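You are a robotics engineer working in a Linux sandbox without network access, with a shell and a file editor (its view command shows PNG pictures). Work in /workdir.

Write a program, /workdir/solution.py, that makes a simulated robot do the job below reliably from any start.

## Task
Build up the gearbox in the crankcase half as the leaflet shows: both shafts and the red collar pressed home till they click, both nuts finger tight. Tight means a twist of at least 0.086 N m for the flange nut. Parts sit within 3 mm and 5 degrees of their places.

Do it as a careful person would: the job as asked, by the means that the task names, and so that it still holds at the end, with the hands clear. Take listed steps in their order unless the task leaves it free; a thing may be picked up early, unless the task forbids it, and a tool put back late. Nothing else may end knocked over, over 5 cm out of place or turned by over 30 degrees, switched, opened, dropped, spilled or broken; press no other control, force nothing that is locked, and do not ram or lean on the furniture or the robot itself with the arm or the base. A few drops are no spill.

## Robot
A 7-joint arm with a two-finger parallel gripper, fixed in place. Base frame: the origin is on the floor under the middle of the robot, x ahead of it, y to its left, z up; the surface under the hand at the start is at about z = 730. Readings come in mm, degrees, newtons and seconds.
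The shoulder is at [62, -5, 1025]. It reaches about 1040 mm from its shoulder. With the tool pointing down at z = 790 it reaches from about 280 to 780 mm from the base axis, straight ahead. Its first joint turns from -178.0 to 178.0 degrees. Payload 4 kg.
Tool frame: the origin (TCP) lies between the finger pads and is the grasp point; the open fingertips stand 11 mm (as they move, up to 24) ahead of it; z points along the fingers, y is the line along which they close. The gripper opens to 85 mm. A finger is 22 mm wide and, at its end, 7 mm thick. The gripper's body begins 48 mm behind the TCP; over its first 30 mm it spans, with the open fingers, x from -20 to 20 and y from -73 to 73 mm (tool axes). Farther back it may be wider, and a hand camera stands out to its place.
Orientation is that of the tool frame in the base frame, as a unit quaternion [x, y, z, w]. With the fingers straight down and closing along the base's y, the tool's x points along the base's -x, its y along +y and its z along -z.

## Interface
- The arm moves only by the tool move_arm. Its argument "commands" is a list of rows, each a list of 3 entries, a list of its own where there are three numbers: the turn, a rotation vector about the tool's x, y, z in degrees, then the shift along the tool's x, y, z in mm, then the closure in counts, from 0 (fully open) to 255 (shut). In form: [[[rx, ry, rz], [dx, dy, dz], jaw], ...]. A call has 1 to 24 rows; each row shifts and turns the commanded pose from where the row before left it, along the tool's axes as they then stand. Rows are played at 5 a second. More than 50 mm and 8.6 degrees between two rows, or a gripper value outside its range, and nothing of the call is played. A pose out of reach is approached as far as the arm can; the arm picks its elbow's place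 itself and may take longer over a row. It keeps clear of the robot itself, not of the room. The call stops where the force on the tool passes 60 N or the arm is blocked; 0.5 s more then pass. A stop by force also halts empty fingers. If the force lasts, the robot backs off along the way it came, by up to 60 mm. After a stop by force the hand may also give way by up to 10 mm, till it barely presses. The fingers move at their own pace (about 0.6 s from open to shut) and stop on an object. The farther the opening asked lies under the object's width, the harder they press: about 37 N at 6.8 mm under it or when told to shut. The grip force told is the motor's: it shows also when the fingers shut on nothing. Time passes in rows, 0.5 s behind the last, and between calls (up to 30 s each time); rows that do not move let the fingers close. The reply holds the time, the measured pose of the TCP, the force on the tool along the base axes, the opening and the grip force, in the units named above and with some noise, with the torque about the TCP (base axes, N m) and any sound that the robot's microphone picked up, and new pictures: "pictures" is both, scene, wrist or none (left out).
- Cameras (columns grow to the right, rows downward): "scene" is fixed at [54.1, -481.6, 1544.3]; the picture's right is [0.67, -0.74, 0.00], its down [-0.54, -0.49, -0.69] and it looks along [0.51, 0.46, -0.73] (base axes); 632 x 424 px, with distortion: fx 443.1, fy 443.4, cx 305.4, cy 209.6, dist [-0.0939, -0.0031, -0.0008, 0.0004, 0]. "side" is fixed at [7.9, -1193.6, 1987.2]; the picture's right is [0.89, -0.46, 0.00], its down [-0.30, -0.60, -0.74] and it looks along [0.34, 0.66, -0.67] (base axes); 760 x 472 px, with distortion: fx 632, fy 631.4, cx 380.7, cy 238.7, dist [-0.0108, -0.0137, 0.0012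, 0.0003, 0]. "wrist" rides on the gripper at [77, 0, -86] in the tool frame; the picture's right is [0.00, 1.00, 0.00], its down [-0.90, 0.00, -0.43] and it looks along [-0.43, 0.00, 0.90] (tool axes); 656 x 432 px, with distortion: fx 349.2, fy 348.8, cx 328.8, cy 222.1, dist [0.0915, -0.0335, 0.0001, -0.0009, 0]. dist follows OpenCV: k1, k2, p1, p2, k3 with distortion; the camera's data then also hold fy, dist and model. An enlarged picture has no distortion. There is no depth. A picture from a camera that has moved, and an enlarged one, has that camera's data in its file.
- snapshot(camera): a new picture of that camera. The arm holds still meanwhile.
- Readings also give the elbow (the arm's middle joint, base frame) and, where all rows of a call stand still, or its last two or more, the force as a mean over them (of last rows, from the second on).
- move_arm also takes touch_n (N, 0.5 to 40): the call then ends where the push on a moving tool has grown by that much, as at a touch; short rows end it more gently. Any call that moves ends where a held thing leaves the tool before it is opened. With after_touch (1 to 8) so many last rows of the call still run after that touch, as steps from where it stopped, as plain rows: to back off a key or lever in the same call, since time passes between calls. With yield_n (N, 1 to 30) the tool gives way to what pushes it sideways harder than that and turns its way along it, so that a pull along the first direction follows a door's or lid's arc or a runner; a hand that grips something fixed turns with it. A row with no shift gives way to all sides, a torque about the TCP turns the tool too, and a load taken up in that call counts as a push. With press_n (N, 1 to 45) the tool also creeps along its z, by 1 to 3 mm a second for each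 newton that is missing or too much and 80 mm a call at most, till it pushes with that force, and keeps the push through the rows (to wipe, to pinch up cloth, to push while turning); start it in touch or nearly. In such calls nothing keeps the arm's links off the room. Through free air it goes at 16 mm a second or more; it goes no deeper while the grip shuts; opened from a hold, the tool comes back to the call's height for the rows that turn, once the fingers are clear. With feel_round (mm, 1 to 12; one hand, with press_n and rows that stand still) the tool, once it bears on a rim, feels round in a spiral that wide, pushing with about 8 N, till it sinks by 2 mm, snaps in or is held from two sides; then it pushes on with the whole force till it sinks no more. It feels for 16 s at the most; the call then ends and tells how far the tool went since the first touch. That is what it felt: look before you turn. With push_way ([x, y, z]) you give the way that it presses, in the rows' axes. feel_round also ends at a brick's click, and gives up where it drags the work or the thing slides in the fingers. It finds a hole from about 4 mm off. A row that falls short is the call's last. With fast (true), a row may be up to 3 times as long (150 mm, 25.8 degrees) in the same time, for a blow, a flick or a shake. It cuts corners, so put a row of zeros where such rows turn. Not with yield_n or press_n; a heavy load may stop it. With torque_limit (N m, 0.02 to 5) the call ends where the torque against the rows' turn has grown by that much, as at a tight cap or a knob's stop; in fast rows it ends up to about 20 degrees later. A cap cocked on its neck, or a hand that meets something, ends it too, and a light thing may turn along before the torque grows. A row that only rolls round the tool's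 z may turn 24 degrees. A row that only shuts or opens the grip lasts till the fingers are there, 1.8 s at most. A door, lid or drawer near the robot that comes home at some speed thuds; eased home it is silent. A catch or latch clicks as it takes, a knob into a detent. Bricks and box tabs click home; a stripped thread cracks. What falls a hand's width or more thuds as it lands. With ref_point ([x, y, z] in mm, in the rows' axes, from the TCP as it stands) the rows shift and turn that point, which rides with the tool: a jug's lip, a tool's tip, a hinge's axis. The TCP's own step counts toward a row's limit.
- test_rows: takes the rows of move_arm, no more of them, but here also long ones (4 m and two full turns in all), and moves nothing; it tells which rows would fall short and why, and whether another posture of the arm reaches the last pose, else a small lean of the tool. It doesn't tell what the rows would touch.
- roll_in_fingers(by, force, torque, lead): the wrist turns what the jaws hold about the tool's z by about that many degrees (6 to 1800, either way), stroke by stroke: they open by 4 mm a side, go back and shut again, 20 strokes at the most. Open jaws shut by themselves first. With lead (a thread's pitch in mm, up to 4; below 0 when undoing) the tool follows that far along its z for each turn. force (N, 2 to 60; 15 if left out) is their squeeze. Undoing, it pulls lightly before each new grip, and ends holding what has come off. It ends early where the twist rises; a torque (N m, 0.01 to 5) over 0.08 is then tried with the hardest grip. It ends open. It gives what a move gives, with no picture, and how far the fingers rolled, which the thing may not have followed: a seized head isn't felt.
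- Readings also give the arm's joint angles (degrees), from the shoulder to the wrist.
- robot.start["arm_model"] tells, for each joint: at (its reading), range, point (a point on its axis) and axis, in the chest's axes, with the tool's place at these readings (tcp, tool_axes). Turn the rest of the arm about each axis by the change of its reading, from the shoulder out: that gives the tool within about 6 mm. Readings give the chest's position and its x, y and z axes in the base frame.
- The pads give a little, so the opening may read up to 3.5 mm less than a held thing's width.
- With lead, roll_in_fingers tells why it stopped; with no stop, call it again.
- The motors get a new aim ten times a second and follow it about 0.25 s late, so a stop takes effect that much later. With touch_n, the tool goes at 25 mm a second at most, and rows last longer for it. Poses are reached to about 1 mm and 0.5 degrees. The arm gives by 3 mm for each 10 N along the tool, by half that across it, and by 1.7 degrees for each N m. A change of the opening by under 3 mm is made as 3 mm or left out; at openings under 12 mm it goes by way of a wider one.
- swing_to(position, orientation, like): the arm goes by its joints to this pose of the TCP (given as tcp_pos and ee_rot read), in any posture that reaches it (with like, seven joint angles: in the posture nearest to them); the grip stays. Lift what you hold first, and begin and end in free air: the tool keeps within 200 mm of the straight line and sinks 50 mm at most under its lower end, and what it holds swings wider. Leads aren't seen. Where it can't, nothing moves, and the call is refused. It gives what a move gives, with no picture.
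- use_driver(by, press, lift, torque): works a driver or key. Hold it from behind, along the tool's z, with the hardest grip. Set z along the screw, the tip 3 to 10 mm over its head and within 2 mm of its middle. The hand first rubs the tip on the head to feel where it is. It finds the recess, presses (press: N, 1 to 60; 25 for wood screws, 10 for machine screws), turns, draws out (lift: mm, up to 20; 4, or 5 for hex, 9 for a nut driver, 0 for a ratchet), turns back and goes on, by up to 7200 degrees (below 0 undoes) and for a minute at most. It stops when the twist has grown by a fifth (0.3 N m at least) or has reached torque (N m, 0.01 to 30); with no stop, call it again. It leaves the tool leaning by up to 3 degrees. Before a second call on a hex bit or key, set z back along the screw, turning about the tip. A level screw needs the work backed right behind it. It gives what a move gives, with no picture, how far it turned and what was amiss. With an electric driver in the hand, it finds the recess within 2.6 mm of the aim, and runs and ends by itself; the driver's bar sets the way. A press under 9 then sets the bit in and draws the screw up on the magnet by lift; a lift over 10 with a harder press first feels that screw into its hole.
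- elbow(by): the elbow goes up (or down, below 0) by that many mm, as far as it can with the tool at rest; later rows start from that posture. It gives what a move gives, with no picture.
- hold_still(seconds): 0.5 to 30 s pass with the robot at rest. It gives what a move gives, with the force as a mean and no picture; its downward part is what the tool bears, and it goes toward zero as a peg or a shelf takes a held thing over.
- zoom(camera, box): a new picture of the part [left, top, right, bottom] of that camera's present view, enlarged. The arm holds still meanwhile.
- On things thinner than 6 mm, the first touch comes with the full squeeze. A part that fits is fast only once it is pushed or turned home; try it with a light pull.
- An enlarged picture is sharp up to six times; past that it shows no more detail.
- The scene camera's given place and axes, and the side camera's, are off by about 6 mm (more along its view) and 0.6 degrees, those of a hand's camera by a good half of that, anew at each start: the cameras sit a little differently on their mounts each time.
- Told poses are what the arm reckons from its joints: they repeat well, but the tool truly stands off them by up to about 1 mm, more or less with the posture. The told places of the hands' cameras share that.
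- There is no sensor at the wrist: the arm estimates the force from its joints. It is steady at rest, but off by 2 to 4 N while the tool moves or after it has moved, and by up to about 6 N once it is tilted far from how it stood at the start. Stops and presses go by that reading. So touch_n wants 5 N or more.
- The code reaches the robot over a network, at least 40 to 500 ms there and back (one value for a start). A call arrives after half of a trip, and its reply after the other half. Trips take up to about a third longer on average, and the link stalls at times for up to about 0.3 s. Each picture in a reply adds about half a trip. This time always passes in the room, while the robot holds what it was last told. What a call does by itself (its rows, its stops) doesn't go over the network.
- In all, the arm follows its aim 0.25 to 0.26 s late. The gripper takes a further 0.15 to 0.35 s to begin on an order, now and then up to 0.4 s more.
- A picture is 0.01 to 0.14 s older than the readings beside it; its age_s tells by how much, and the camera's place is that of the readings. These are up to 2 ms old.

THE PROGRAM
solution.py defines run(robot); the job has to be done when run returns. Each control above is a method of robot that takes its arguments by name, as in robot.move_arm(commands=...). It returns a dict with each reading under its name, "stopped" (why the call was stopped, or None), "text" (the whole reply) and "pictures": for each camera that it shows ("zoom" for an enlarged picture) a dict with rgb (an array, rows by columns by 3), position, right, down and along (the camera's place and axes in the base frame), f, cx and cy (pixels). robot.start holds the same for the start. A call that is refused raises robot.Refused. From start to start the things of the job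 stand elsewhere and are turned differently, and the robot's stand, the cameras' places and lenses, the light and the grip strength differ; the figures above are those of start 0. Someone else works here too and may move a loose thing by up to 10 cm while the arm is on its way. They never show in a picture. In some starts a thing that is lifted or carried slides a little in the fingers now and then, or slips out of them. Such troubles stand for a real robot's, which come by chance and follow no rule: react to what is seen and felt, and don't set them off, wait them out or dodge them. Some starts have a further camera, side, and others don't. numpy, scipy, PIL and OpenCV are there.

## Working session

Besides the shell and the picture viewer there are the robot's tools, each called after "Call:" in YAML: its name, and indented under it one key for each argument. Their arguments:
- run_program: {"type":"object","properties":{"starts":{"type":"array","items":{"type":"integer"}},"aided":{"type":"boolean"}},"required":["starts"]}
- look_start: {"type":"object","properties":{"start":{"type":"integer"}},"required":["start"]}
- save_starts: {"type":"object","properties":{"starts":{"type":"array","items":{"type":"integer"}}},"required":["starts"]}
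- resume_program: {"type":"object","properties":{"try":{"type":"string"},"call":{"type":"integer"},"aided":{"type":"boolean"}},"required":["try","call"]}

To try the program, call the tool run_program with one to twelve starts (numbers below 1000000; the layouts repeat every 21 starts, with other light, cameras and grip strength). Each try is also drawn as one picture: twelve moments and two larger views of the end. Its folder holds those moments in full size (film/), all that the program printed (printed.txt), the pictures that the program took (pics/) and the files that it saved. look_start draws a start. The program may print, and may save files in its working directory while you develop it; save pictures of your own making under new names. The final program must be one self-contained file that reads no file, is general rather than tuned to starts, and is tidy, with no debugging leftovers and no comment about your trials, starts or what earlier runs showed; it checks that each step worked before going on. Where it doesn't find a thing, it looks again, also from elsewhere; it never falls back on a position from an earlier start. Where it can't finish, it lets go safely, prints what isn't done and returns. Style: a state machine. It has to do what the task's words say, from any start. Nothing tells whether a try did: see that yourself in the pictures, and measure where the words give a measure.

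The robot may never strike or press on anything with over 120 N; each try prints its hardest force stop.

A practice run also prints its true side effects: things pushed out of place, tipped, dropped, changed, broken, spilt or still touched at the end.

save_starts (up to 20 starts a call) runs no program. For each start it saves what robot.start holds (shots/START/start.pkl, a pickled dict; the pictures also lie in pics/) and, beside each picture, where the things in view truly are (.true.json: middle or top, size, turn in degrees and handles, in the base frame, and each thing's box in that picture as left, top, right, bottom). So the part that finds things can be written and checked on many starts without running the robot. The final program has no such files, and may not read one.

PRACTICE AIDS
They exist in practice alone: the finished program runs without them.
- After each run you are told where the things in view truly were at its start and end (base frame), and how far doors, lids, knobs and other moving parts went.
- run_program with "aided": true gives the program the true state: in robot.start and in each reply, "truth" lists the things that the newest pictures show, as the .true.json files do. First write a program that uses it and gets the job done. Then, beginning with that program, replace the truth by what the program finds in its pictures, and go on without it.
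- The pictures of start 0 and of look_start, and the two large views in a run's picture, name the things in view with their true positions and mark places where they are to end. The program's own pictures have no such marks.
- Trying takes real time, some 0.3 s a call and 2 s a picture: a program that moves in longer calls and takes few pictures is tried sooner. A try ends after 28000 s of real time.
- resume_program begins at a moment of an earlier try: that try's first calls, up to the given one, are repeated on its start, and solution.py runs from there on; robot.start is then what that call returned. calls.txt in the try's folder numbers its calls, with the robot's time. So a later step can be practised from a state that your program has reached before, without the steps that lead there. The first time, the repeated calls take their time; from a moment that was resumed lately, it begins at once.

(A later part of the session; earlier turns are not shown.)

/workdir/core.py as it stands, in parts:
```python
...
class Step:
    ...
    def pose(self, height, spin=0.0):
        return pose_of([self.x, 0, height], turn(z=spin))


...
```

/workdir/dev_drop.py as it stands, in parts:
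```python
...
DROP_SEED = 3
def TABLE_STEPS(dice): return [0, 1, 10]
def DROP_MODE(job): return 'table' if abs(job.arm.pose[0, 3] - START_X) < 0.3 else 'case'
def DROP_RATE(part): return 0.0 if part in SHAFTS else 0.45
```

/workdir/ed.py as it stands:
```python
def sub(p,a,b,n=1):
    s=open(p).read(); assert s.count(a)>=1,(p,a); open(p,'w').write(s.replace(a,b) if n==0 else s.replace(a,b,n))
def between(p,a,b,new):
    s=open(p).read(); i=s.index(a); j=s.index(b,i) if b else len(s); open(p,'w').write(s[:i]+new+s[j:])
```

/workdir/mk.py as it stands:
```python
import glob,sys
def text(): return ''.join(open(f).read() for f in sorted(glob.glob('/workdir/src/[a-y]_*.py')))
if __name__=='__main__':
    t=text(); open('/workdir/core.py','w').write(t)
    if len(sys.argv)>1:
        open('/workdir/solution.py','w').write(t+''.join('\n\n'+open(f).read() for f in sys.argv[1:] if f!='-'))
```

```bash
cd /workdir && cat src/f_bench.py src/g_plan.py src/h_find.py
```

```text
# ---------------------------------------------------------------- the table

CELL = 2.0
CORNER = np.array([100.0, -800.0])
CELLS = (500, 800)
LOW = 12.0                              # the height of small loose things
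MARGINS = {10: 0.0, 6: 0.7, 2: 2.5}     # room to the sides of the hand, and what making do with it costs


def cells_of(points):
    index = np.rint((points[..., :2] - CORNER) / CELL).astype(int)
    return np.clip(index[..., 0], 0, CELLS[0] - 1), np.clip(index[..., 1], 0, CELLS[1] - 1)


def widened(image, by):
    size = 2 * int(by / CELL) + 1
    return cv2.dilate(image.astype(np.float32), cv2.getStructuringElement(cv2.MORPH_ELLIPSE, (size, size)))


def inwards(mask):
    """How far each cell lies inside a mask."""
    return CELL * cv2.distanceTransform(mask.astype(np.uint8), cv2.DIST_L2, 5)


def heights_of(things):
    """The height map of shapes at their poses."""
    heights = np.zeros(CELLS, np.float32)
    for shape, pose in things:
        points = carry(pose, shape.body)
        np.maximum.at(heights, cells_of(points), points[:, 2] - TABLE)
    return ndimage.grey_closing(heights, 2)


def table_shade_in(views):
    """The colour that most of the table's middle has."""
    places = at_height(square_grid(230, 6) + [560, 50], TABLE)
    found = np.vstack([shades(view.sample(view.rgb, places)[0])[view.shows(places)] for view in views])
    shade = np.median(found, axis=0)
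    for _ in range(3):
        distances = np.linalg.norm(found[:, :2] - shade[:2], axis=1)
        shade = np.median(found[distances <= max(0.06, np.quantile(distances, 0.2))], axis=0)
    return shade


class Bench:
    """Tells which cells of the table are taken. What has not been seen counts as taken."""

    def __init__(self):
        self.places = at_height(np.indices(CELLS).reshape(2, -1).T * CELL + CORNER, TABLE)
        self.taken = np.ones(CELLS, bool)

    def update(self, views):
        free, seen = np.zeros((2, *CELLS))
        for view in views:
            shown = view.shows(self.places).reshape(CELLS)
            u, v, _ = (values.reshape(CELLS) for values in view.project(self.places))
            free += shown & (sample(view.match("table"), u, v) > 127)
            seen += shown
        blobs, _ = ndimage.label(np.where(seen > 0, free < 0.45 * seen, self.taken))
        self.taken = (blobs > 0) & (np.bincount(blobs.ravel())[blobs] > 10)

    def off_the_table(self):
        """The cells just beyond the table's right and near edges, where nothing is in the hand's way."""
        areas, _ = ndimage.label(inwards(~self.taken) > 5)
        widest = np.uint8(areas == np.argmax(np.bincount(areas.ravel())[1:]) + 1)
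        outside = cv2.fillConvexPoly(widest, cv2.convexHull(cv2.findNonZero(widest)), 1) == 0
        right, near, _, _ = cv2.boundingRect(widest)
        rows, columns = np.indices(CELLS)
        return outside & (inwards(outside) < 80) & ((rows < near + 10) | (columns < right + 10))

    def without(self, shape, pose):
        return self.taken & (widened(heights_of([(shape, pose)]) > 0, 5) == 0)

    def occupied(self, deepest, step):
        """The places on a grid that lie on a thing, and no deeper than given inside its outline."""
        near = (widened(self.taken, 8) > 0) & (inwards(self.taken) < deepest)
        grid = np.zeros(CELLS, bool)
        grid[::int(step / CELL), ::int(step / CELL)] = True
        places = self.places[(near & grid).ravel()]
        return places[(places[:, 0] > 240) & (np.linalg.norm(places - SHOULDER, axis=1) < 1060)]

    def free_spot(self, radius, near):
        """A place within easy reach with free table round it."""
        room = np.minimum(inwards(~self.taken).ravel(), radius + 50)
        reach = np.linalg.norm((self.places - SHOULDER)[:, :2], axis=1)
        return self.places[np.argmax(room - abs(reach - np.clip(reach, 380, 620))
                                     - 0.02 * np.linalg.norm(self.places - near, axis=1))]


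class Relief:
    """How high things stand: known ones by their shapes, small ones as low, broad ones as rising inwards."""

    def __init__(self, taken, things):
        known = heights_of(things)
        unknown = taken & (widened(known > 0, 10) == 0)
        broad = widened(inwards(unknown) > 34, 34) > 0
        heights = np.where(known > 0, known, (LOW + 1) * taken + np.minimum(2 * inwards(broad), 47))
        self.levels = {margin: widened(heights, margin) + TABLE + 1.5 for margin in MARGINS}

    def rises(self, poses, points):
        """For each margin, how far the points have to rise from each pose to be clear."""
        points = carry(poses, points)
        cells = cells_of(points)
        return {margin: np.maximum((level[cells] - points[..., 2]).max(axis=1), 0)
                for margin, level in self.levels.items()}


def rested(shape, poses, grounds, support):
    """Poses that differ only in place, let down onto each of some height maps; those that would topple are left out."""
    points = carry(poses, thinned(shape.body, 250))
    cells, heights = cells_of(points), points[..., 2] - TABLE
    sides = (points[0] - carry(poses[0], shape.centre))[:, :2] @ Circle(1).trace(1)[1].T > -3
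    found, last = [], -FAR
    for ground in grounds:
        rises = (ground[cells] - heights).max(axis=1)
        borne = support[cells] + 3 > heights + rises[:, None]
        found.append(shifted(poses, np.outer(rises, UP))[(borne @ sides).all(axis=1) & (rises > last + 1)])
        last = rises
    return np.vstack(found)


# ---------------------------------------------------------------- grasps

PLAY, NARROW_PLAY = 9.0, 4.0    # how much wider than a part the fingers open
PITCHES = (0, 7, 14, 21, 28, 36, 45, 52, 58, -10, -20, -32, -45, -52, -58)
RAKE_WIDTH = 60


@dataclass
class Grasp:
    hand: np.ndarray
    pose: np.ndarray    # of the part, with the end that is taken on top
    play: float
    cost: float


@dataclass
class Release:
    pose: np.ndarray    # in which the part is to end
    rise: float         # how far above it the fingers let go
    cost: float


def effort(hands):
    """What it costs to have the hand at each pose: little in the middle of the arm's range, endless beyond."""
    strains = strain(hands)
    return np.where((strains < 1) & (hands[:, 2, 2] < -0.45), 3 * ramp(strains, 0.8, 1) + strains / 4, np.inf)


def upward_along_pads(hands):
    """The shift, in the plane of the pads, that raises each hand by one millimetre."""
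    lines = hands[..., :3, 1]
    return (UP - lines * lines[..., 2:]) / (1 - lines[..., 2:] ** 2)


def plain_tries(part):
    """Rows of a spin and a roll of the closing line, a pitch about it and an offset across the pads."""
    spins, rolls = ((0, 180), (-5, -2.5, 0, 2.5, 5)) if part is BRIDGE else (range(0, 360, 15), (0,))
    return np.array([(spin, roll, pitch, -np.sign(pitch) * PAD * share)
                     for spin, roll, pitch in product(spins, rolls, PITCHES)
                     for share in ((0, 0.4, 0.7, 1) if pitch else (0,))])


def thorough_tries(part, count):
    random = np.random.default_rng(0)
    spins = random.choice([0, 180], count) if part is BRIDGE else random.uniform(0, 360, count)
    return np.column_stack([spins, random.normal(0, 7, count), random.normal(0, 22, count),
                            random.uniform(-PAD, PAD, count)])


def grasps_on(part, pose, tries):
    """Hand poses with the pads as far down over a part's hold as is of use, and their costs."""
    middle, axis = carry(pose, UP * np.mean(part.hold))[0], pose[:3, 2]
    first = 0 if part is BRIDGE else heading(pose[2, :3])       # so that one of the lines is level
    lines = Rotation.from_euler("ZX", tries[:, :2] + [first, 0], degrees=True).apply([0, 1, 0]) @ pose[:3, :3].T
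    levels = unit(np.cross(lines, -UP))
    frames = np.stack([levels, lines, np.cross(levels, lines)], axis=-1)
    _, roll, pitch, aside = tries.T
    sin, cos, tip = np.sin(np.radians(pitch)), np.cos(np.radians(pitch)), fingertip(part.width)
    depth = abs(axis @ frames) @ [min(part.width / 2, 10), 0, np.ptp(part.hold) / 2]
    places = np.column_stack([-tip * sin - aside * cos, 0 * depth, depth - tip * cos - PAD * abs(sin)])
    hands = np.tile(np.eye(4), (len(tries), 1, 1))
    hands[:, :3, :3] = frames @ Rotation.from_euler("y", pitch[:, None], degrees=True).as_matrix()
    hands[:, :3, 3] = middle + np.einsum("nij,nj->ni", frames, places)
    askew, lean = angle_between(hands[:, :3, 2], -axis), angle_between(hands[:, :3, 2], -UP)
    costs = (askew / 25) ** 2 + (lean / 30) ** 2 + (roll / 4) ** 2 + 0.5 * (pitch < 0) + abs(aside) / 50
    usable = (abs(lines[:, 2]) < 0.55) & (askew < (95 if part.reversible else 180)) & (lean < 63)
    return hands[usable], costs[usable]


def contact(part, in_hands):
    """Along what length both pads bear on the part at each of its poses in the hand."""
    low, high = part.hold
    x, _, z = np.moveaxis(carry(in_hands, np.outer(np.linspace(low, high, 30), UP)), -1, 0)
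    depth = fingertip(part.width) - z - part.width / 2 * abs(in_hands[:, 1, 2:3])
    return (high - low) * np.mean(ramp(abs(x), PAD, PAD - 4) * ramp(depth, 0, 0.5) * (depth < 36), axis=1)


def squared_up(part, hand, pose):
    """A part's pose in the hand once the pads have shut on it."""
    in_hand = np.linalg.inv(hand) @ pose
    axes = in_hand[:3, :3]
    across = axes[1] * [part is not BRIDGE, 1, 0]
    axes = turn_between(axes @ across, [0, 1, 0]) @ axes
    if part is not BRIDGE:
        axes = axes @ turn(z=heading(across) - 90)
    middle = UP * np.mean(part.hold)
    return pose_of(carry(in_hand, middle)[0] * [1, 0, 1] - axes @ middle, axes)


def plan_grasps(part, pose, relief, narrow=False, count=60000):
    """For each firm way of holding a part, the best grasp that clears all else; the best of them first."""
    play, tries = (NARROW_PLAY, thorough_tries(part, count)) if narrow else (PLAY, plain_tries(part))
    points = hand_points(round(part.width + play)) + UP * (fingertip(part.width) - fingertip(part.width + play))
    ways = (pose, upside_down(part.shape, pose))[:1 + part.reversible]
    full = min(np.ptp(part.hold) - 2, 22)
    grasps, kinds = [], {}
    for way, some in product(ways, np.array_split(tries, len(tries) // 1000 + 1)):
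        hands, costs = grasps_on(part, way, some)
        hopeful = relief.rises(hands, points[::12])[min(MARGINS)] < np.ptp(part.hold) + 10
        hands, costs = hands[hopeful], costs[hopeful]
        for margin, rises in relief.rises(hands, points).items() if len(hands) else ():
            clear = shifted(hands, rises[:, None] * upward_along_pads(hands))
            lengths = contact(part, np.linalg.inv(clear) @ way)
            totals = costs + effort(clear) + MARGINS[margin] + 6 * ramp(lengths, full, 0)
            grasps += [Grasp(clear[index], way, play, totals[index])
                       for index in np.flatnonzero((lengths > 0.35 * full) & (totals < np.inf))]
    for grasp in sorted(grasps, key=lambda grasp: grasp.cost)[:3000]:
        kinds.setdefault(tuple((squared_up(part, grasp.hand, grasp.pose) * [9, 9, 9, 0.3]).round().ravel()), grasp)
    return list(kinds.values())


def plan_release(part, in_hand, targets, costs, relief, slack):
    """Of the poses that a held part may end in, the best one over which the hand has room within the slack, or None."""
    hands = targets @ np.linalg.inv(in_hand)
    costs = costs + effort(hands) + effort(shifted(hands, 60 * UP))
    usable = np.flatnonzero(np.isfinite(costs))
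    releases = [Release(targets[index], rise, costs[index] + MARGINS[margin] + rise / 10)
                for margin, rises in relief.rises(hands[usable], hand_points(round(part.width + PLAY))).items()
                for index, rise in zip(usable, rises) if rise <= slack]
    return min(releases, key=lambda release: release.cost, default=None)


@lru_cache
def landings(part):
    """Poses in which a part may be let go on the table, the base being towards -x, and their costs.

    It should come to stand upright. Failing that it lies on its side, with its top aslant towards the base.
    """
    shape, poses, costs = part.shape, [], []
    tipping = np.degrees(np.arctan2(shape.radius - 1, shape.height / 2))
    tilts = [tilt for tilt in range(-36, 37, 12) if abs(tilt) < 0.6 * tipping and part not in SHAFTS]
    tilts += [sign * angle_between(side[:3, 2], UP) for side in rests_of(part)[1:2] for sign in (1, -1)]
    for tilt, spin in product(tilts, spun(20)):
        pose = spin @ on_the_table(shape, turn(y=tilt))
        middle = carry(pose, shape.centre)[0]
        poses.append(shifted(pose, middle * [-1, -1, 0]))
        costs.append(middle[2] - shape.centre[2] if abs(tilt) < 60 else 30 + abs(abs(heading(pose[:3, 2])) - 125) / 5)
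    return np.array(poses), np.array(costs)


def plan_set_down(part, in_hand, spot, relief):
    poses, costs = landings(part)
    return plan_release(part, in_hand, pose_of(spot, turn(z=azimuth(spot))) @ poses, costs, relief, 8)


def way_out(shape, pose, depth_in_others):
    """Poses that lift a thing, each edged aside and tilted as far as it takes to clear what overhangs it."""
    start = middle = pose_of(carry(pose, shape.centre)[0])
    points, path = carry(np.linalg.inv(start) @ pose, thinned(shape.body, 300)), []

    def freedom(changes):
        depths = depth_in_others(carry(varied(middle, np.zeros(3), changes), points))
        return -ramp(depths, -0.8, 1.5).sum(axis=1) / 30

    for _ in range(14):
        middle = shifted(middle, 2.5 * UP)
        if freedom(np.zeros((1, 6)))[0] < 0:
            change = maximise(freedom, np.array([1.5, 1.5, 0, 4, 4, 0]), rounds=5, count=64)
            middle = varied(middle, np.zeros(3), change[None])[0]
        path.append(middle @ np.linalg.inv(start) @ pose)
    return path


def plan_rake(part, pose, others):
    """The start and end of a stroke that draws a part over free table to where it can be taken, or None."""
    middle, points = carry(pose, part.shape.centre)[0], hand_points(RAKE_WIDTH)
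    body = thinned(part.shape.body, 1500)
    own = Relief(np.zeros(CELLS, bool), [(part.shape, pose)])
    strokes = []
    for angle, length in product(range(-60, 61, 15), (35, 60, 85, 110)):
        bearing = azimuth(middle) + angle
        outward = turn(z=bearing)[:, 0]
        swing = wrapped(bearing + 90 - heading(pose[:3, 0]), 180) * (part is BRIDGE)    # it squares up to the fingers
        swept = np.array([pose_of(pose[:3, 3] - outward * (length - 10) * share, turn(z=swing * share) @ pose[:3, :3])
                          for share in np.linspace(0.2, 1, 7)])
        cost = (others.rises(shifted(swept, 3 * UP), body)[2].max() / 3 + abs(swing) / 20
                + 4 * (not plan_grasps(part, swept[-1], others)) + length * (0.4 - np.cos(np.radians(angle))) / 40)
        for pitch in range(15, 60, 10):
            hand = pose_of(middle, hand_axes(bearing, pitch))
            hand[2, 3] += TABLE + 2.5 - carry(hand, points)[:, 2].min()
            behind = np.array([shifted(hand, outward * way) for way in range(0, 150, 3)])
            start = behind[np.argmin(own.rises(behind, points)[6])]
            hands = np.array([shifted(start, -outward * way) for way in np.linspace(0, length, 12)])
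            strokes.append((cost + effort(hands).max() + others.rises(hands, points)[2].max() + pitch / 60,
                            start, hands[-1]))
    cost, start, end = min(strokes, key=lambda stroke: stroke[0])
    return (start, end) if cost < 16 else None


def bearing_hands(part, pose, random, count=4000):
    """Poses of the shut hand that bear on a part's top with the fingertips' lowest corner, and their costs."""
    body = carry(pose, part.shape.body)
    apart = np.linalg.norm((body - carry(pose, part.shape.centre))[:, :2], axis=1)
    near = apart < part.bore / 2 + 5 + 10 * (part is BRIDGE)
    spots = random.choice(body[near & (body[:, 2] > body[near, 2].max() - 0.5)], count)
    angles = np.column_stack([random.uniform(0, 360, count), random.normal(0, 20, (count, 2)) + [0, 180]])
    hands = np.tile(np.eye(4), (count, 1, 1))
    hands[:, :3, :3] = Rotation.from_euler("ZYX", angles, degrees=True).as_matrix()
    corners = np.sign(-hands[:, 2, :3]) * [PAD, FINGER, fingertip(0)]
    hands[:, :3, 3] = spots - np.einsum("nij,nj->ni", hands[:, :3, :3], corners)
    return hands, effort(hands) + (angle_between(hands[:, :3, 2], -UP) / 25) ** 2


def plan_drag(part, pose, relief, depth_in_others, random):
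    """The start and end of a stroke in which the shut fingers slide a part out of a corner, or None."""
    body, points = carry(pose, thinned(part.shape.body, 400)) + 1.5 * UP, hand_points(0)
    hands, costs = bearing_hands(part, pose, random)
    clear = np.flatnonzero((relief.rises(hands, points[::3])[2] < 1) & (costs < np.inf))[:300]
    hands, costs, strokes = hands[clear], costs[clear], []
    for bearing in range(0, 360, 20) if len(hands) else ():
        way, totals, ends = turn(z=bearing)[:, 0], costs, []
        for length in range(0, 45, 4):
            totals = np.maximum(totals, costs + 5 * relief.rises(shifted(hands, length * way), points)[2])
            if totals.min() > 10 or np.mean(depth_in_others(body + length * way) > 0.8) > 0.02:
                break
            ends.append((totals.min(), hands[np.argmin(totals)], length))
        for cost, start, length in ends[:0:-5]:
            grasps = plan_grasps(part, shifted(pose, length * way), relief, narrow=True, count=8000)
            cost += (grasps[0].cost if grasps else 30 - length / 4) + random.uniform(0, 3)
            strokes.append((cost, start, shifted(start, (length + 2) * way)))
    return min(strokes, key=lambda stroke: stroke[0])[1:] if strokes else None


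# ---------------------------------------------------------------- finding things

def views_of(shape, pose, views, most=2):
    """The views that show a thing from most nearly above."""
    middle = carry(pose, shape.centre)
    showing = [view for view in views if view.shows(middle)[0]]
    return sorted(showing, key=lambda view: angle_between(view.eye - middle[0], UP))[:most]


def showing(shape, pose, views):
    """The views that show a thing nearly as fully as the best of them does."""
    shares = [view.shows(thinned(shape.body, 200), pose).mean() for view in views]
    return [view for view, share in zip(views, shares) if share > 0.7 * max(shares)]


def slack_on_table(pose, shift, spin):
    """The spread, along a thing's own axes, of sliding and spinning on the table."""
    upright = abs(pose[2, :3]) > 0.7
    return [*(shift * ~upright), *(spin * upright)]


def ranked(shape, poses, views, spin=5):
    """Fits a shape roughly at each pose; the best match first."""
    matches = [fit(shape, pose, seen, slack_on_table(pose, 2, spin), (1,))
               for pose in poses if (seen := views_of(shape, pose, views))]
    matches.sort(key=lambda match: -match.score)
    return [match for index, match in enumerate(matches)
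            if all(np.linalg.norm(match.pose[:3, 3] - better.pose[:3, 3]) > 4 for better in matches[:index])]


def shown(places, views):
    return places[np.any([view.shows(places) for view in views], axis=0)]


def blocks_in(views, bench):
    places = shown(bench.occupied(34, 4), views)
    return ranked(BLOCK, search(BLOCK, laid(BLOCK, spun(6, 180), places), views, 4), views)


def sightings(part, views, bench, anyhow):
    """Where the views may show a part: as it is laid out, or also lying any other way on the table."""
    shape = part.shape
    places = shown(bench.occupied(shape.radius + 4, 4 if part is BRIDGE else 2), views)
    poses = [block.pose @ socket for block in blocks_in(views, bench) for socket in SOCKETS] if part in SHAFTS else []
    for rest in rests_of(part)[:3 if anyhow else part not in SHAFTS]:
        spins = spun(10 if part is BRIDGE or abs(rest[2, 2]) < 0.5 else 360)
        poses += search(shape, laid(shape, spins @ rest, places), views, 4)
    return [match for match in ranked(shape, poses, views) if match.colours > 0.3]


def attitudes(part, steepest):
    """Poses in which a part may lean: its axis in all directions, and the bridge at all spins too."""
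    step = 20 if part is BRIDGE else 12
    return [on_the_table(part.shape, turn(z=bearing) @ turn(y=tilt) @ spin[:3, :3])
            for tilt in np.linspace(0, steepest, round(steepest / step) + 1)
            for bearing in np.linspace(0, 360, int(360 / step * np.sin(np.radians(tilt))) + 1, endpoint=False)
            for spin in spun(12 if part is BRIDGE else 360)]


def strays(part, views, places, grounds, on_edge):
    """Where the views may show a part that lies on one of some height maps, the lowest first; the likeliest first.

    Flat parts on edge look much like the case's rim, and are only looked for when asked.
    """
    shape, support = part.shape, widened(grounds[-1], 2)
    flat = shape.flat and not on_edge
    steepest = 40 if part is BRIDGE else 60 if flat else 90 if part.reversible else 180
    batches = (rested(shape, poses, grounds, support) for poses in laid(shape, attitudes(part, steepest), places))
    matches = [fit(shape, pose, seen, [2, 2, 2.5, 6, 6, 6], (1.3, 0.6))
               for pose in search(shape, batches, views, 10, on_table=False) if (seen := showing(shape, pose, views))]
    matches = [match for match in matches if not flat or angle_between(match.pose[:3, 2], UP) < 65]
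    return sorted(matches, key=lambda match: -match.edges * match.colours)


def identified(part, pose, views, spread):
    """The match of a part at a pose if close-ups show it there, and not one that looks like it."""
    def closely(shape, pose):
        return fit(shape, pose, views, [*spread[:5], 20 if shape is NUT.shape else spread[5]], (1, 0.4, 0.15))

    match = closely(part.shape, pose)
    if part is BRIDGE:
        match = max(match, closely(part.shape, match.pose @ spun(180)[1]), key=lambda match: match.score)
    rivals = [rival for group in LOOKALIKES if part in group for rival in group if rival is not part]
    if match.edges < 0.8 or match.colours < 0.5:
        return None
    return match if all(closely(rival.shape, pose).score < match.score for rival in rivals) else None


def in_the_fingers(part, pose, view):
    """A held part where a close-up shows it: near the pose expected, unless it has plainly slid or swung."""
    shape, spin, pivot = part.shape, 20 if part is NUT else 1, UP * np.mean(part.hold)

    def slid_from(pose):
        rough = fit(shape, pose, [view], [3.5, 1, 3.5, 0, 4, spin], (1.3, 0.6), pivot)
        return fit(shape, rough.pose, [view], [1.5, 0.3, 1.5, 0, 2, spin / 4], (0.4, 0.15), pivot)

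    kept = fit(shape, pose, [view], [1.2, 0.7, 1.2, 0, 0.6, spin], (0.7, 0.3, 0.15), pivot)
    others = [slid_from(pose)]
    if shape.slender and max(kept.edges, others[0].edges) < 0.95:
        others += map(slid_from, varied(pose, pivot, np.outer(np.linspace(-60, 60, 16), [0, 0, 0, 0, 1, 0])))
    other = max(others, key=lambda match: match.edges * match.colours)
    return other if other.edges > kept.edges + 0.06 else kept


def level_of(step, case, view, expected):
    """The height at which a view shows a step's part on its pin, or None."""
    levels = step.seat + np.arange(-4, 16, 0.25)
    shape = step.part.shape
    poses = case @ np.array([step.pose(level) for level in levels])
    aspect = view.aspect(shape, case @ step.pose(step.seat + 3))
    edges = view.edge_score(aspect, poses, 0.35 * view.pixels_per_mm(poses[0, :3, 3]))
    colours = view.colour_score(aspect, poses)
    best = np.argmax(edges + colours)
    like_the_case = list(shape.surfaces) == ["grey"]
    least = 0.72 if like_the_case and not expected else 0.55
    return levels[best] if edges[best] > least and colours[best] > 0.6 else None


def calibration(shape, views, poses, mount_error):
    """The camera's mount error and the shape's one pose on the table, from its pose as each view has it."""
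    told = [view.pose @ np.linalg.inv(mount_error) for view in views]
    points = [view.aspect(shape, pose, 60).edges[:, :3] for view, pose in zip(views, poses)]

    def unpacked(x):
        return pose_of(x[:3], turn(*x[3:6])), pose_of([*x[6:8], TABLE], turn(z=x[8]))

    def misfit(x):
        error, true = unpacked(x)
        misses = [0.02 * x[:3], 0.2 * x[3:6]]
        for view, pose, camera, some in zip(views, poses, told, points):
            seen, meant = carry(np.linalg.inv(view.pose) @ pose, some), carry(np.linalg.inv(camera @ error) @ true, some)
            misses.append((meant[:, :2] * seen[:, 2:] / meant[:, 2:] - seen[:, :2]).ravel())
        return np.concatenate(misses)

    result = least_squares(misfit, [0] * 6 + [*poses[0][:2, 3], heading(poses[0][:3, 0])], loss="soft_l1", f_scale=0.3)
    return *unpacked(result.x), np.sqrt(np.mean(result.fun ** 2))
```

```bash
cd /workdir && sed -n 1,330p src/i_job.py
```

```text
# ---------------------------------------------------------------- the job

SURVEYS = ([(450, 160), (450, -190), (620, -190), (620, 160), (790, 160), (790, -190)],
           [(410, -210), (410, 250), (550, 250), (550, -210), (690, -210), (690, 250), (830, 250), (830, -150)])
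CALIBRATION_LOOKS = (330, 90, 0), (230, 90, -8), (230, 0, 22), (230, -90, -8), (330, -90, 0)
RUMMAGE_LOOKS = (0, 26), (90, -8), (-90, -8)
DRAG_FORCE = 9
NUT_TORQUE = 0.18       # N m
CHECK_ANGLES = 90, 55   # between the camera's side and the case
MOST_VISITS = 14        # of one state within one step


class State(Enum):
    START = auto()
    SURVEY = auto()
    FIND_CASE = auto()
    CALIBRATE = auto()
    FIND = auto()
    RUMMAGE = auto()
    PICK = auto()
    RAKE = auto()
    DRAG = auto()
    CARRY = auto()
    THREAD = auto()
    SET_DOWN = auto()
    CHECK = auto()
    MESH = auto()
    PRESS = auto()
    TIGHTEN = auto()
    NEXT = auto()
    UNBLOCK = auto()
    FINISH = auto()
    DONE = auto()


class Job:
    """Each state is a method of the same name, which gives the next state."""

    def __init__(self, robot):
        self.robot = robot
        self.arm = Arm(robot)
        self.bench = Bench()
        self.steps = leaflet()      # those still to do
        self.built = CASE           # the case with what is in it
        self.case = None            # its pose
        self.rough_case = None      # its match and its shape in the survey
        self.pictures = []          # of the last survey
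        self.views = []
        self.random = np.random.default_rng(0)
        self.begin_step()

    def begin_step(self):
        self.visits = Counter()
        self.found = None           # the part's pose where it lies
        self.hint = None            # a place to look for it first
        self.surveyed = False       # the table has been surveyed since the part was last moved
        self.around = []            # tall things near it
        self.astray = False         # it does not stand as it was laid out, so that any hold on it is makeshift
        self.in_hand = None         # its pose in the tool frame
        self.misses = 0             # how often it has not gone onto its pin in this hold
        self.let_go = False         # it has left the fingers, and may be on its pin
        self.threaded = False       # it was on its pin when it left them
        self.level = None           # the height at which it sits on its pin
        self.driven = False         # it has been pressed or screwed home

    def left_at(self, place):
        self.hint, self.surveyed, self.misses = place * [1, 1, 0] + TABLE * UP, False, 0

    @property
    def step(self):
        return self.steps[0]

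    @property
    def part(self):
        return self.step.part

    def run(self):
        state = State.START
        while state is not State.DONE:
            self.visits[state] += 1
            if self.visits[state] > MOST_VISITS:
                state = State.FINISH
            try:
                state = getattr(self, state.name.lower())()
            except Slipped:
                print(f"The {self.part.name} slipped from the fingers.")
                self.left_at(self.arm.pose[:3, 3])
                self.let_go, self.threaded = True, False
                state = State.CHECK
            except (Blocked, self.robot.Refused):
                state = State.UNBLOCK

    def resume(self):
        if self.case is None:
            return State.SURVEY
        if self.arm.load is not None:
            return State.CARRY
        return State.CHECK if self.let_go else State.FIND

    # ------------------------------------------------------------ looking

    def start(self):
        self.arm.unwind()
        return State.SURVEY

    def survey(self):
        arm = self.arm
        if arm.load is None:
            arm.open(WIDE_OPEN)
        self.pictures, views = [], []
        for x, y in SURVEYS[1 - self.visits[State.SURVEY] % 2]:
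            place = np.array([x, y, TABLE])
            arm.look(place, 430, -azimuth(place), SIGHT_ANGLE)
            for box in HALVES:
                self.pictures.append(arm.picture(box))
                views.append(arm.past_the_fingers(self.pictures[-1]))
        arm.table_shade = table_shade_in(views)
        for view in views:
            view.table_shade = arm.table_shade
        self.bench.update(views)
        self.views, self.surveyed = views, True
        return State.FIND_CASE

    def assemblies(self):
        """What the case may look like now."""
        return [self.built.joined(self.part.shape, self.step.x, self.step.seat)] * self.let_go + [self.built]

    def find_case(self):
        if self.case is not None and any(match.edges > 0.7 for shape in self.assemblies()
                                         for match in ranked(shape, [self.case], self.views, 1)):
            return self.resume()
        places = self.bench.occupied(120, 4)
        places = places[np.linalg.norm(places - [600, 0, TABLE], axis=1) < 330]
        matches = [(match, shape) for shape in self.assemblies()
                   for match in ranked(shape, search(shape, laid(shape, spun(10), places), self.views, 3), self.views)]
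        self.case = None
        if not matches:
            return State.SURVEY
        self.rough_case = max(matches, key=lambda entry: entry[0].score)
        return State.CALIBRATE

    def calibrate(self):
        """Looks at the case from several sides to learn how the camera sits, and which way round the case is."""
        arm, (rough, shape) = self.arm, self.rough_case
        middle = rough.pose[:3, 3] + 26 * UP
        poses, pictures, views = [], [], []
        for look in CALIBRATION_LOOKS:
            arm.look(middle, *look)
            poses.append(arm.pose)
            pictures.append(arm.close_up(middle, 55))
            views.append(arm.past_the_fingers(pictures[-1]))
        first = [fit(shape, rough.pose, [view], [5, 5, 0, 0, 0, 2], (2, 1)).pose for view in views]
        ways = ([fit(shape, pose @ way, [view], [0.8, 0.8, 4, 0.4, 0.4, 0.5]) for pose, view in zip(first, views)]
                for way in spun(180))
        matches = max(ways, key=lambda matches: sum(match.score for match in matches))
        if min(match.edges for match in matches) < 0.6:
            return State.SURVEY
        error, case, misfit = calibration(shape, views, [match.pose for match in matches], arm.mount_error)
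        if misfit > 1:
            return State.SURVEY
        shift = arm.frame_shift
        arm.align_frames(poses, pictures)
        arm.mount_error, self.case = error, shifted(case, arm.frame_shift - shift)
        self.views = [arm.view(picture) for picture in self.pictures]
        self.bench.update(self.views)
        return self.resume()

    def sight_case(self):
        """Measures the case anew from where the hand is. Tells whether it is still there."""
        view = self.arm.past_the_fingers(self.arm.picture(OVERVIEW))
        match = max((fit(shape, self.case, [view], [3, 3, 0, 0, 0, 1], (1.5, 0.7, 0.3)) for shape in self.assemblies()),
                    key=lambda match: match.edges)
        if match.edges > 0.65:
            self.case = match.pose
        return match.edges > 0.65

    def find(self):
        anyhow = self.visits[State.FIND] > 1
        places = [match.pose[:3, 3] for match in sightings(self.part, self.views, self.bench, anyhow)[:3]]
        for place in places if self.hint is None else [self.hint, *places]:
            self.found = self.inspect(place, anyhow)
            if self.found is not None:
                self.hint = self.found[:3, 3]
                self.astray = self.found[2, 2] < 0.9
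                return State.PICK
        self.hint = None
        return State.RUMMAGE if self.surveyed else State.SURVEY

    def inspect(self, place, anyhow):
        """Looks at the table round a place. Gives the part's pose if it is there."""
        arm, part = self.arm, self.part
        arm.open(WIDE_OPEN)
        arm.look(place, 350)
        overview = arm.view(arm.picture(OVERVIEW))
        before = self.bench.taken
        self.bench.update([overview])
        for match in sightings(part, [overview], self.bench, anyhow)[:2]:
            in_block = part in SHAFTS and match.pose[2, 2] > 0.9
            match = identified(part, match.pose, [self.close_view(match.pose)], slack_on_table(match.pose, 2, 2))
            if match and (in_block or match.free > 0.55 and match.edges + match.free > 1.75 * anyhow):
                pose = match.pose
                self.bench.taken = before
                overview.hide(part.shape.body, pose)
                self.bench.update([overview])
                self.around = self.tall_things([overview], pose)
                return pose
        return None

    def close_view(self, pose):
        shape = self.part.shape
        radius = np.hypot(shape.radius, shape.height / 2) + 8
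        return self.arm.past_the_fingers(self.arm.close_up(carry(pose, shape.centre)[0], radius))

    def rummage(self):
        """Looks from several sides for a part that has fallen into the case, or on or against another thing."""
        part = self.part
        spots = [(self.case[:3, 3], 120 + part.shape.radius)]
        spots += [(match.pose[:3, 3], 36) for match in sightings(part, self.views, self.bench, True)[:2]]
        self.arm.open(WIDE_OPEN)
        for spot, half in spots:
            views = self.look_round(spot * [1, 1, 0] + (TABLE + 20) * UP, 250 + half)
            self.around = self.block_in(views)
            places = at_height(square_grid(half, 6 if part is BRIDGE else 3) + spot[:2], TABLE)
            places = places[widened(self.bench.taken, 10)[cells_of(places)] > 0]
            grounds = [heights_of([(shape, self.case), *self.around]) for shape in (CASE, self.built)]
            grounds.append(np.maximum(grounds[-1], LOW * self.bench.taken))
            matches = strays(part, views, places, grounds, on_edge=self.visits[State.RUMMAGE] % 2 == 0)
            for match in [match for match in matches if match.edges > 0.65 and self.is_loose(match.pose)][:2]:
                views = self.look_round(carry(match.pose, part.shape.centre)[0], 230 + part.shape.radius, match.pose)
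                match = identified(part, match.pose, views, [1, 1, 1, 3, 3, 3])
                if match and self.is_loose(match.pose):
                    self.found, self.astray = match.pose, True
                    return State.PICK
        return State.SURVEY

    def look_round(self, place, distance, pose=None):
        """Views of a place from three sides; close-ups if the part's pose there is given."""
        arm, views = self.arm, []
        for look in RUMMAGE_LOOKS:
            arm.look(place, distance, *look)
            view = arm.past_the_fingers(arm.picture(OVERVIEW)) if pose is None else self.close_view(pose)
            views.append(view.hide_behind(self.built, self.case))
        return views

    def depth_in_gearbox(self, points):
        return self.built.depth(carry(np.linalg.inv(self.case), points))

    def is_loose(self, pose):
        """Whether the part can lie at a pose, which it cannot where the table or the gearbox is."""
        points = carry(pose, self.part.shape.core)
        return np.mean(self.depth_in_gearbox(points) > 0) < 0.35 and points[:, 2].min() > TABLE - 3

    def block_in(self, views):
        return [(BLOCK, block.pose) for block in blocks_in(views, self.bench)[:1] if block.colours > 0.6]

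    def tall_things(self, views, but):
        """The block and the shafts and tubes that stand about, except the one at a pose."""
        things = self.block_in(views)
        if self.part is DARK_SHAFT:
            things += [(BRIGHT_SHAFT.shape, pose @ socket) for _, pose in things for socket in SOCKETS]
        if any(step.part is TUBE for step in self.steps):
            things += [(TUBE.shape, match.pose) for match in sightings(TUBE, views, self.bench, False) if match.score > 2.2]
        return [(shape, pose) for shape, pose in things
                if shape is BLOCK or np.linalg.norm(pose[:3, 3] - but[:3, 3]) > self.part.shape.radius]

    # ------------------------------------------------------------ fetching

    def relief(self, things=(), without=False):
        """How high things stand on the table, with or without the part that was found."""
        taken = self.bench.without(self.part.shape, self.found) if without else self.bench.taken
        return Relief(taken & ~self.bench.off_the_table(), [(self.built, self.case), *things])

    def plan_seat(self, in_hand, relief):
        """How to let the part go on its pin, with the camera facing the case."""
        step = self.step
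        targets = self.case @ step.pose(step.seat) @ spun(360 if self.part is BRIDGE else 15)
        ahead = self.arm.mount[:3, 3] + 180 * turn(y=-SIGHT_ANGLE)[:, 2]
        aside = np.linalg.norm((carry(targets @ np.linalg.inv(in_hand), ahead)[:, 0] - self.case[:3, 3])[:, :2], axis=1)
        slack = max(step.mouth - step.seat - 1.5 * self.part.shape.height, step.travel + 2)
        return plan_release(self.part, in_hand, targets, aside / 80, relief, slack)

    def free_spot(self):
        shape = self.part.shape
        return self.bench.free_spot(max(shape.radius, shape.height / 2), self.arm.pose[:3, 3])

    def may_be_fitted(self):
        """A part that is astray is first stood on the table, except a shaft, which would not stand."""
        return not self.astray or self.part in SHAFTS

    def choose_grasp(self, relief):
        """The best grasp that serves to fit the part; else the best that serves to lay it down."""
        part, spot = self.part, self.free_spot()
        for narrow in (False, True):
            best, least = None, np.inf
            for grasp in plan_grasps(part, self.found, relief, narrow):
                in_hand = squared_up(part, grasp.hand, grasp.pose)
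                if self.may_be_fitted() and not narrow and self.plan_seat(in_hand, relief):
                    return grasp
                release = grasp.cost < least and plan_set_down(part, in_hand, spot, relief)
                if release and grasp.cost + release.cost < least:
                    best, least = grasp, grasp.cost + release.cost
            if best:
                self.astray = True
                return best
        return None

    def pick(self):
        arm, part = self.arm, self.part
        self.let_go = False
        grasp = self.choose_grasp(self.relief(self.around, without=True))
        if grasp is None:
            return State.RAKE
        hand, pose = grasp.hand, grasp.pose
        arm.open(part.width + grasp.play)
        gap = carry(pose, part.shape.body)[:, 2].max() + 4 - carry(hand, hand_points(round(arm.width)))[:, 2].min()
        near = shifted(hand, gap * upward_along_pads(hand))
        arm.travel(near)
        arm.approach(near, 0, 0.1 * grasp.play + 0.1)
        arm.line(hand, 3, touch_n=9)
        if arm.off(hand) > 3:
            arm.line(near, 5)
            return State.DRAG if self.astray and self.visits[State.PICK] % 2 == 0 else State.FIND
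        arm.shut()
        if not part.width - 6 < arm.width < part.width + 4:
            arm.open(part.width + grasp.play)
            return State.FIND
        self.hold(squared_up(part, arm.pose, pose))
        if self.astray and not self.draw_out():
```

```bash
cd /workdir && sed -n 331,600p src/i_job.py; cat dev_log.py dev_trace.py
```

```text
            arm.open(part.width + grasp.play)
            return State.DRAG
        self.bench.taken = self.bench.without(part.shape, self.found)
        return State.CARRY

    def draw_out(self):
        """Eases the held part out from between other things, or back if it is caught. Tells whether it came."""
        arm, start = self.arm, self.arm.pose
        path = way_out(self.part.shape, start @ self.in_hand, self.depth_in_gearbox)
        caught = arm.play(path @ np.linalg.inv(self.in_hand), touch_n=20) and arm.pose[2, 3] < start[2, 3] + 25
        if caught:
            arm.line(start, 3, touch_n=12)
        return not caught

    def hold(self, in_hand):
        arm, shape = self.arm, self.part.shape
        self.in_hand = in_hand
        arm.load, arm.held_width = carry(in_hand, thinned(shape.body, 600)), arm.width
        arm.hang = np.linalg.norm(arm.load, axis=1).max() * shape.slender

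    def rake(self):
        """Draws a part that is too far out to be taken towards the base, with the open fingers behind it."""
        arm = self.arm
        on_table = carry(self.found, self.part.shape.body)[:, 2].min() < TABLE + 4
        stroke = on_table and plan_rake(self.part, self.found, self.relief(self.around, without=True))
        if not stroke:
            return State.DRAG
        start, end = stroke
        arm.open(RAKE_WIDTH)
        arm.travel(start)
        arm.approach(start, 20, 1)
        arm.line(start, 3, touch_n=8)
        if arm.off(start) < 3:
            arm.line(end, 4, touch_n=14)
            self.left_at((self.found + arm.pose - start)[:3, 3])
            arm.line(shifted(arm.pose, 8 * unit((start - end)[:3, 3])), 4)
        return State.FIND

    def drag(self):
        """Slides a part that the fingers cannot get round into the open, with the shut fingers on its top."""
        arm = self.arm
        stroke = plan_drag(self.part, self.found, self.relief(self.around, without=True), self.depth_in_gearbox,
                           self.random)
        if stroke is None:
            return State.SURVEY
        start, end = stroke
        arm.rise()
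        arm.shut()
        arm.travel(start)
        arm.approach(start, 8, 0.7)
        if arm.line(shifted(start, -6 * UP), 1.5, touch_n=6):
            arm.push(DRAG_FORCE, rows=3)
            arm.line(shifted(arm.pose, (end - start)[:3, 3]), 2, **arm.downward(DRAG_FORCE))
        arm.rise()
        return State.FIND

    def measure_hold(self):
        """Measures how the part sits in the fingers. Tells whether it could."""
        arm, shape = self.arm, self.part.shape
        pose = arm.pose @ self.in_hand
        view = arm.view(arm.close_up(carry(pose, shape.centre)[0], 0.6 * max(shape.radius, shape.height / 2) + 18))
        match = in_the_fingers(self.part, pose, view)
        if match.edges < 0.8 or match.colours < 0.4:
            return False
        self.hold(np.linalg.inv(arm.pose) @ match.pose)
        return True

    def carry(self):
        """Brings the part over its place, and measures both there."""
        arm = self.arm
        if self.misses or self.astray:      # the part shows more plainly against the bare table
            spot = self.free_spot()
            arm.look(spot + 150 * turn(z=azimuth(spot))[:, 0], 200)
            if not self.measure_hold():
                return State.SET_DOWN
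        plan = self.plan_seat(self.in_hand, self.relief())
        if plan is None or self.misses > 2 or not self.may_be_fitted():
            return State.SET_DOWN
        self.astray = False
        expected = self.in_hand
        arm.travel(plan.pose @ np.linalg.inv(expected))
        if not self.sight_case() and self.visits[State.CARRY] == 1:
            return State.SURVEY
        if not self.measure_hold() and not self.misses:
            self.misses += 1
            return State.CARRY
        return State.CARRY if angle_between(expected[:3, 2], self.in_hand[:3, 2]) > 6 else State.THREAD

    def set_down(self):
        arm, spot = self.arm, self.free_spot()
        plan = plan_set_down(self.part, self.in_hand, spot, self.relief())
        if plan is None:
            hand = pose_of(spot, hand_axes(azimuth(spot)))
            hand[2, 3] += TABLE + 1 - carry(hand, np.vstack([arm.load, hand_points(round(arm.width))]))[:, 2].min()
        else:
            hand = shifted(plan.pose, plan.rise * UP) @ np.linalg.inv(self.in_hand)
        arm.travel(hand)
        arm.approach(hand, 12, 1.5)
        arm.line(shifted(hand, -3 * UP), 1.5, touch_n=6)
        arm.open(self.part.width + 2 * PLAY)
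        self.left_at(spot)
        return State.FIND

    # ------------------------------------------------------------ fitting

    def thread(self):
        arm, step = self.arm, self.step
        plan = self.plan_seat(self.in_hand, self.relief())
        if plan is None:
            return State.SET_DOWN
        target, rise = plan.pose, plan.rise
        # Keep the spin that the hand has now, unless the part has only one.
        if self.part is not BRIDGE:
            now = (arm.pose @ self.in_hand)[:3, :3]
            target = pose_of(target[:3, 3], turn_between(now[:, 2], UP) @ now)

        def hand_at(height):
            return shifted(target, UP * (height - step.seat)) @ np.linalg.inv(self.in_hand)

        def height():
            return (arm.pose @ self.in_hand)[2, 3] - TABLE

        arm.clicked = False
        self.misses += 1
        entered, low = step.mouth - 3.5, step.seat + max(rise, step.travel)
        arm.approach(hand_at(step.mouth), 4, 0.6)
        arm.line(hand_at(step.mouth - 5), 1.5, touch_n=6)
        if height() > entered:
            arm.push(8, rows=3, feel_round=3)
        if height() > entered:
            return State.CARRY
        for _ in range(2):
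            if height() > low + 1:
                down = low - 2 * (rise < 2) - height()
                arm.line(shifted(arm.pose, UP * down), 2.5, touch_n=6)
        if height() > max(low + 4, step.mouth - 1.2 * self.part.shape.height):
            return State.CARRY
        self.left_at(arm.pose[:3, 3])
        self.let_go, self.threaded, self.driven = True, True, arm.clicked
        arm.open(self.part.width + PLAY)
        return State.CHECK

    def bearing_to_case(self, place, angle):
        """The bearing nearest to zero at which the hand at a place makes an angle with the case."""
        return wrapped(heading(self.case[:3, 0]) + angle - azimuth(place), 180)

    def check(self):
        arm, step = self.arm, self.step
        shape = self.part.shape
        middle = carry(self.case @ step.pose(step.seat + 4), UP * 0.7 * shape.height)[0]
        arm.rise()
        arm.open(WIDE_OPEN)
        for angle in CHECK_ANGLES:
            arm.look(middle, 200, self.bearing_to_case(middle, angle), -15)
            if not self.sight_case() and self.visits[State.CHECK] == 1:
                return State.SURVEY
            view = arm.view(arm.close_up(middle, min(shape.radius, 40) + shape.height / 4 + 12))
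            self.level = level_of(step, self.case, view.hide_behind(self.built, self.case), self.threaded)
            if self.level is not None:
                break
        else:
            return State.FIND
        if self.level < step.seat + 4 and (self.driven or not step.travel):
            return State.NEXT
        if self.part in MATES:
            return State.MESH
        return State.TIGHTEN if self.part is NUT else State.PRESS

    def fingertips_at(self, x, height, width):
        """The upright hand pose with the fingertips at a height in the case, closing across it."""
        place = (self.case @ [x, 0, height + fingertip(width), 1])[:3]
        return pose_of(place, hand_axes(azimuth(place) + self.bearing_to_case(place, 0)))

    def mesh(self):
        """Rocks the bright gear of the pair, so that the dark one's teeth drop between its own."""
        arm, mate = self.arm, MATES[self.part]
        hand = self.fingertips_at(BRIGHT, self.step.seat + 4, mate.width)
        arm.open(mate.width + PLAY)
        arm.travel(hand)
        arm.approach(hand, 20, 0.6)
        arm.line(hand, 2, touch_n=8)
        if arm.off(hand) < 2:
            arm.shut()
            arm.play([hand @ pose_of(axes=turn(z=13 * swing)) for swing in np.sin(np.linspace(0, 4 * np.pi, 24))])
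            arm.open(mate.width + PLAY)
        return State.CHECK

    def press(self):
        """Presses on the part's top, astride its pin, till it clicks or has sunk to its seat."""
        arm, step, part = self.arm, self.step, self.part
        width = part.bore + 1.3 if part.bore else 0
        hand = self.fingertips_at(step.x, self.level + part.shape.height, width)
        arm.open(width)
        arm.travel(hand)
        arm.clicked = False
        arm.approach(hand, 5, 0.6)
        arm.line(shifted(hand, UP * (step.seat - self.level - 4)), 1.5, touch_n=6)
        for force in (15, 25, 35, 45) if step.travel else (12,):
            arm.push(force)
            if arm.clicked:
                break
        self.driven = arm.clicked or self.visits[State.PRESS] > 1
        return State.CHECK

    def tighten(self):
        arm = self.arm
        place = self.fingertips_at(self.step.x, self.level + NUT.hold[0], NUT.width)[:3, 3]
        hand = pose_of(place, hand_axes(azimuth(place)))
        arm.open(NUT.width + PLAY)
        arm.travel(hand)
        arm.approach(hand, 12, 0.6)
        arm.line(hand, 2, touch_n=8)
        if arm.off(hand) > 2:
            return State.CHECK
        arm.settle(hand, 0.6)
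        stops = 0
        for _ in range(7):
            reply = arm.read(self.robot.roll_in_fingers(by=1800, force=15, torque=NUT_TORQUE, lead=1.25))
            stops = stops + 1 if "torque asked for" in str(reply["stopped"]) else 0
            self.driven = stops == 2
            if self.driven or arm.pose[2, 3] < hand[2, 3] - (self.level - self.step.seat) - 3:
                break
        return State.CHECK

    def next(self):
        step = self.steps.pop(0)
        self.built = self.built.joined(step.part.shape, step.x, step.seat)
        self.begin_step()
        return State.FIND if self.steps else State.FINISH

    # ------------------------------------------------------------ trouble and the end

    def unblock(self):
        self.arm.unwind()
        return self.resume()

    def finish(self):
        arm = self.arm
        try:
            if arm.load is not None:
                self.set_down()
            arm.unwind()
        except (Slipped, Blocked, self.robot.Refused):
            print("The arm could not draw back as planned.")
        if self.steps:
            print("Not done:", ", ".join(step.part.name for step in self.steps))
        return State.DONE


def run(robot):
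    Job(robot).run()
import pickle, time, traceback
class Recorder:
    def __init__(self, robot):
        self.robot, self.Refused, self.start, self.log, self.notes = robot, robot.Refused, robot.start, [], []
        self.log.append(('start', {}, self.slim(robot.start)))
    def slim(self, r):
        r = dict(r)
        if r.get('pictures'):
            r['pictures'] = {k: {a: b for a, b in p.items() if a != 'rgb'} for k, p in r['pictures'].items()}
        return r
    def __getattr__(self, name):
        def call(**kw):
            try:
                r = getattr(self.robot, name)(**kw)
            except self.Refused as e:
                self.log.append((name, kw, {'refused': str(e)})); raise
            self.log.append((name, kw, self.slim(r)))
            return r
        return call
    def save(self):
        pickle.dump(dict(log=self.log, notes=self.notes), open('log.pkl', 'wb'))
_run = run
def run(robot):
    global REC
    REC = Recorder(robot)
    try:
        _run(REC)
    except Exception:
        print('EXC', ' | '.join(l.strip() for l in traceback.format_exc().splitlines()[-7:] if '^' not in l)[:500])
    finally:
        REC.save()
import time
NOTES = []
def note(*a):
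    try: n = len(REC.log) - 1; REC.notes.append((n, *a))
    except NameError: NOTES.append(a)
def shape_name(shape):
    for s in leaflet():
        if s.part.shape is shape: return s.part.name
    return 'block' if shape is BLOCK else 'case'
_fit = fit
def fit(shape, pose, views, spread, blurs=(0.5, 0.15), pivot=None):
    m = _fit(shape, pose, views, spread, blurs, pivot)
    if len(blurs) > 1: note('fit', shape_name(shape), float(m.edges), float(m.colours), pose, m.pose, float(m.free))
    return m
_level_of = level_of
def level_of(step, case, view, expected):
    l = _level_of(step, case, view, expected); note('level', step.part.name, None if l is None else l - step.seat); return l
def _wrap(name):
    f = getattr(Job, name)
    def g(self):
        note('state', name, self.part.name if self.steps else '', time.time()); return f(self)
    setattr(Job, name, g)
for _s in State:
    if _s is not State.DONE: _wrap(_s.name.lower())
```

```bash
cd /workdir && python3 - <<'E'
from ed import *
sub('dev_drop.py',"def TABLE_STEPS(dice): return [0, 1, 10]","def TABLE_STEPS(dice): return [0, 1, int(dice.choice([3,5,7])), 10, 15]")
sub('dev_drop.py',"def DROP_MODE(job): return 'table' if abs(job.arm.pose[0, 3] - START_X) < 0.3 else 'case'","def DROP_MODE(job): return 'table' if abs(job.arm.pose[0, 3] - 431.1) < 0.3 else 'case'")
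E
python3 mk.py dev_drop.py dev_trace.py dev_log.py && python3 -c "import solution"
```

```text
(no output)
```

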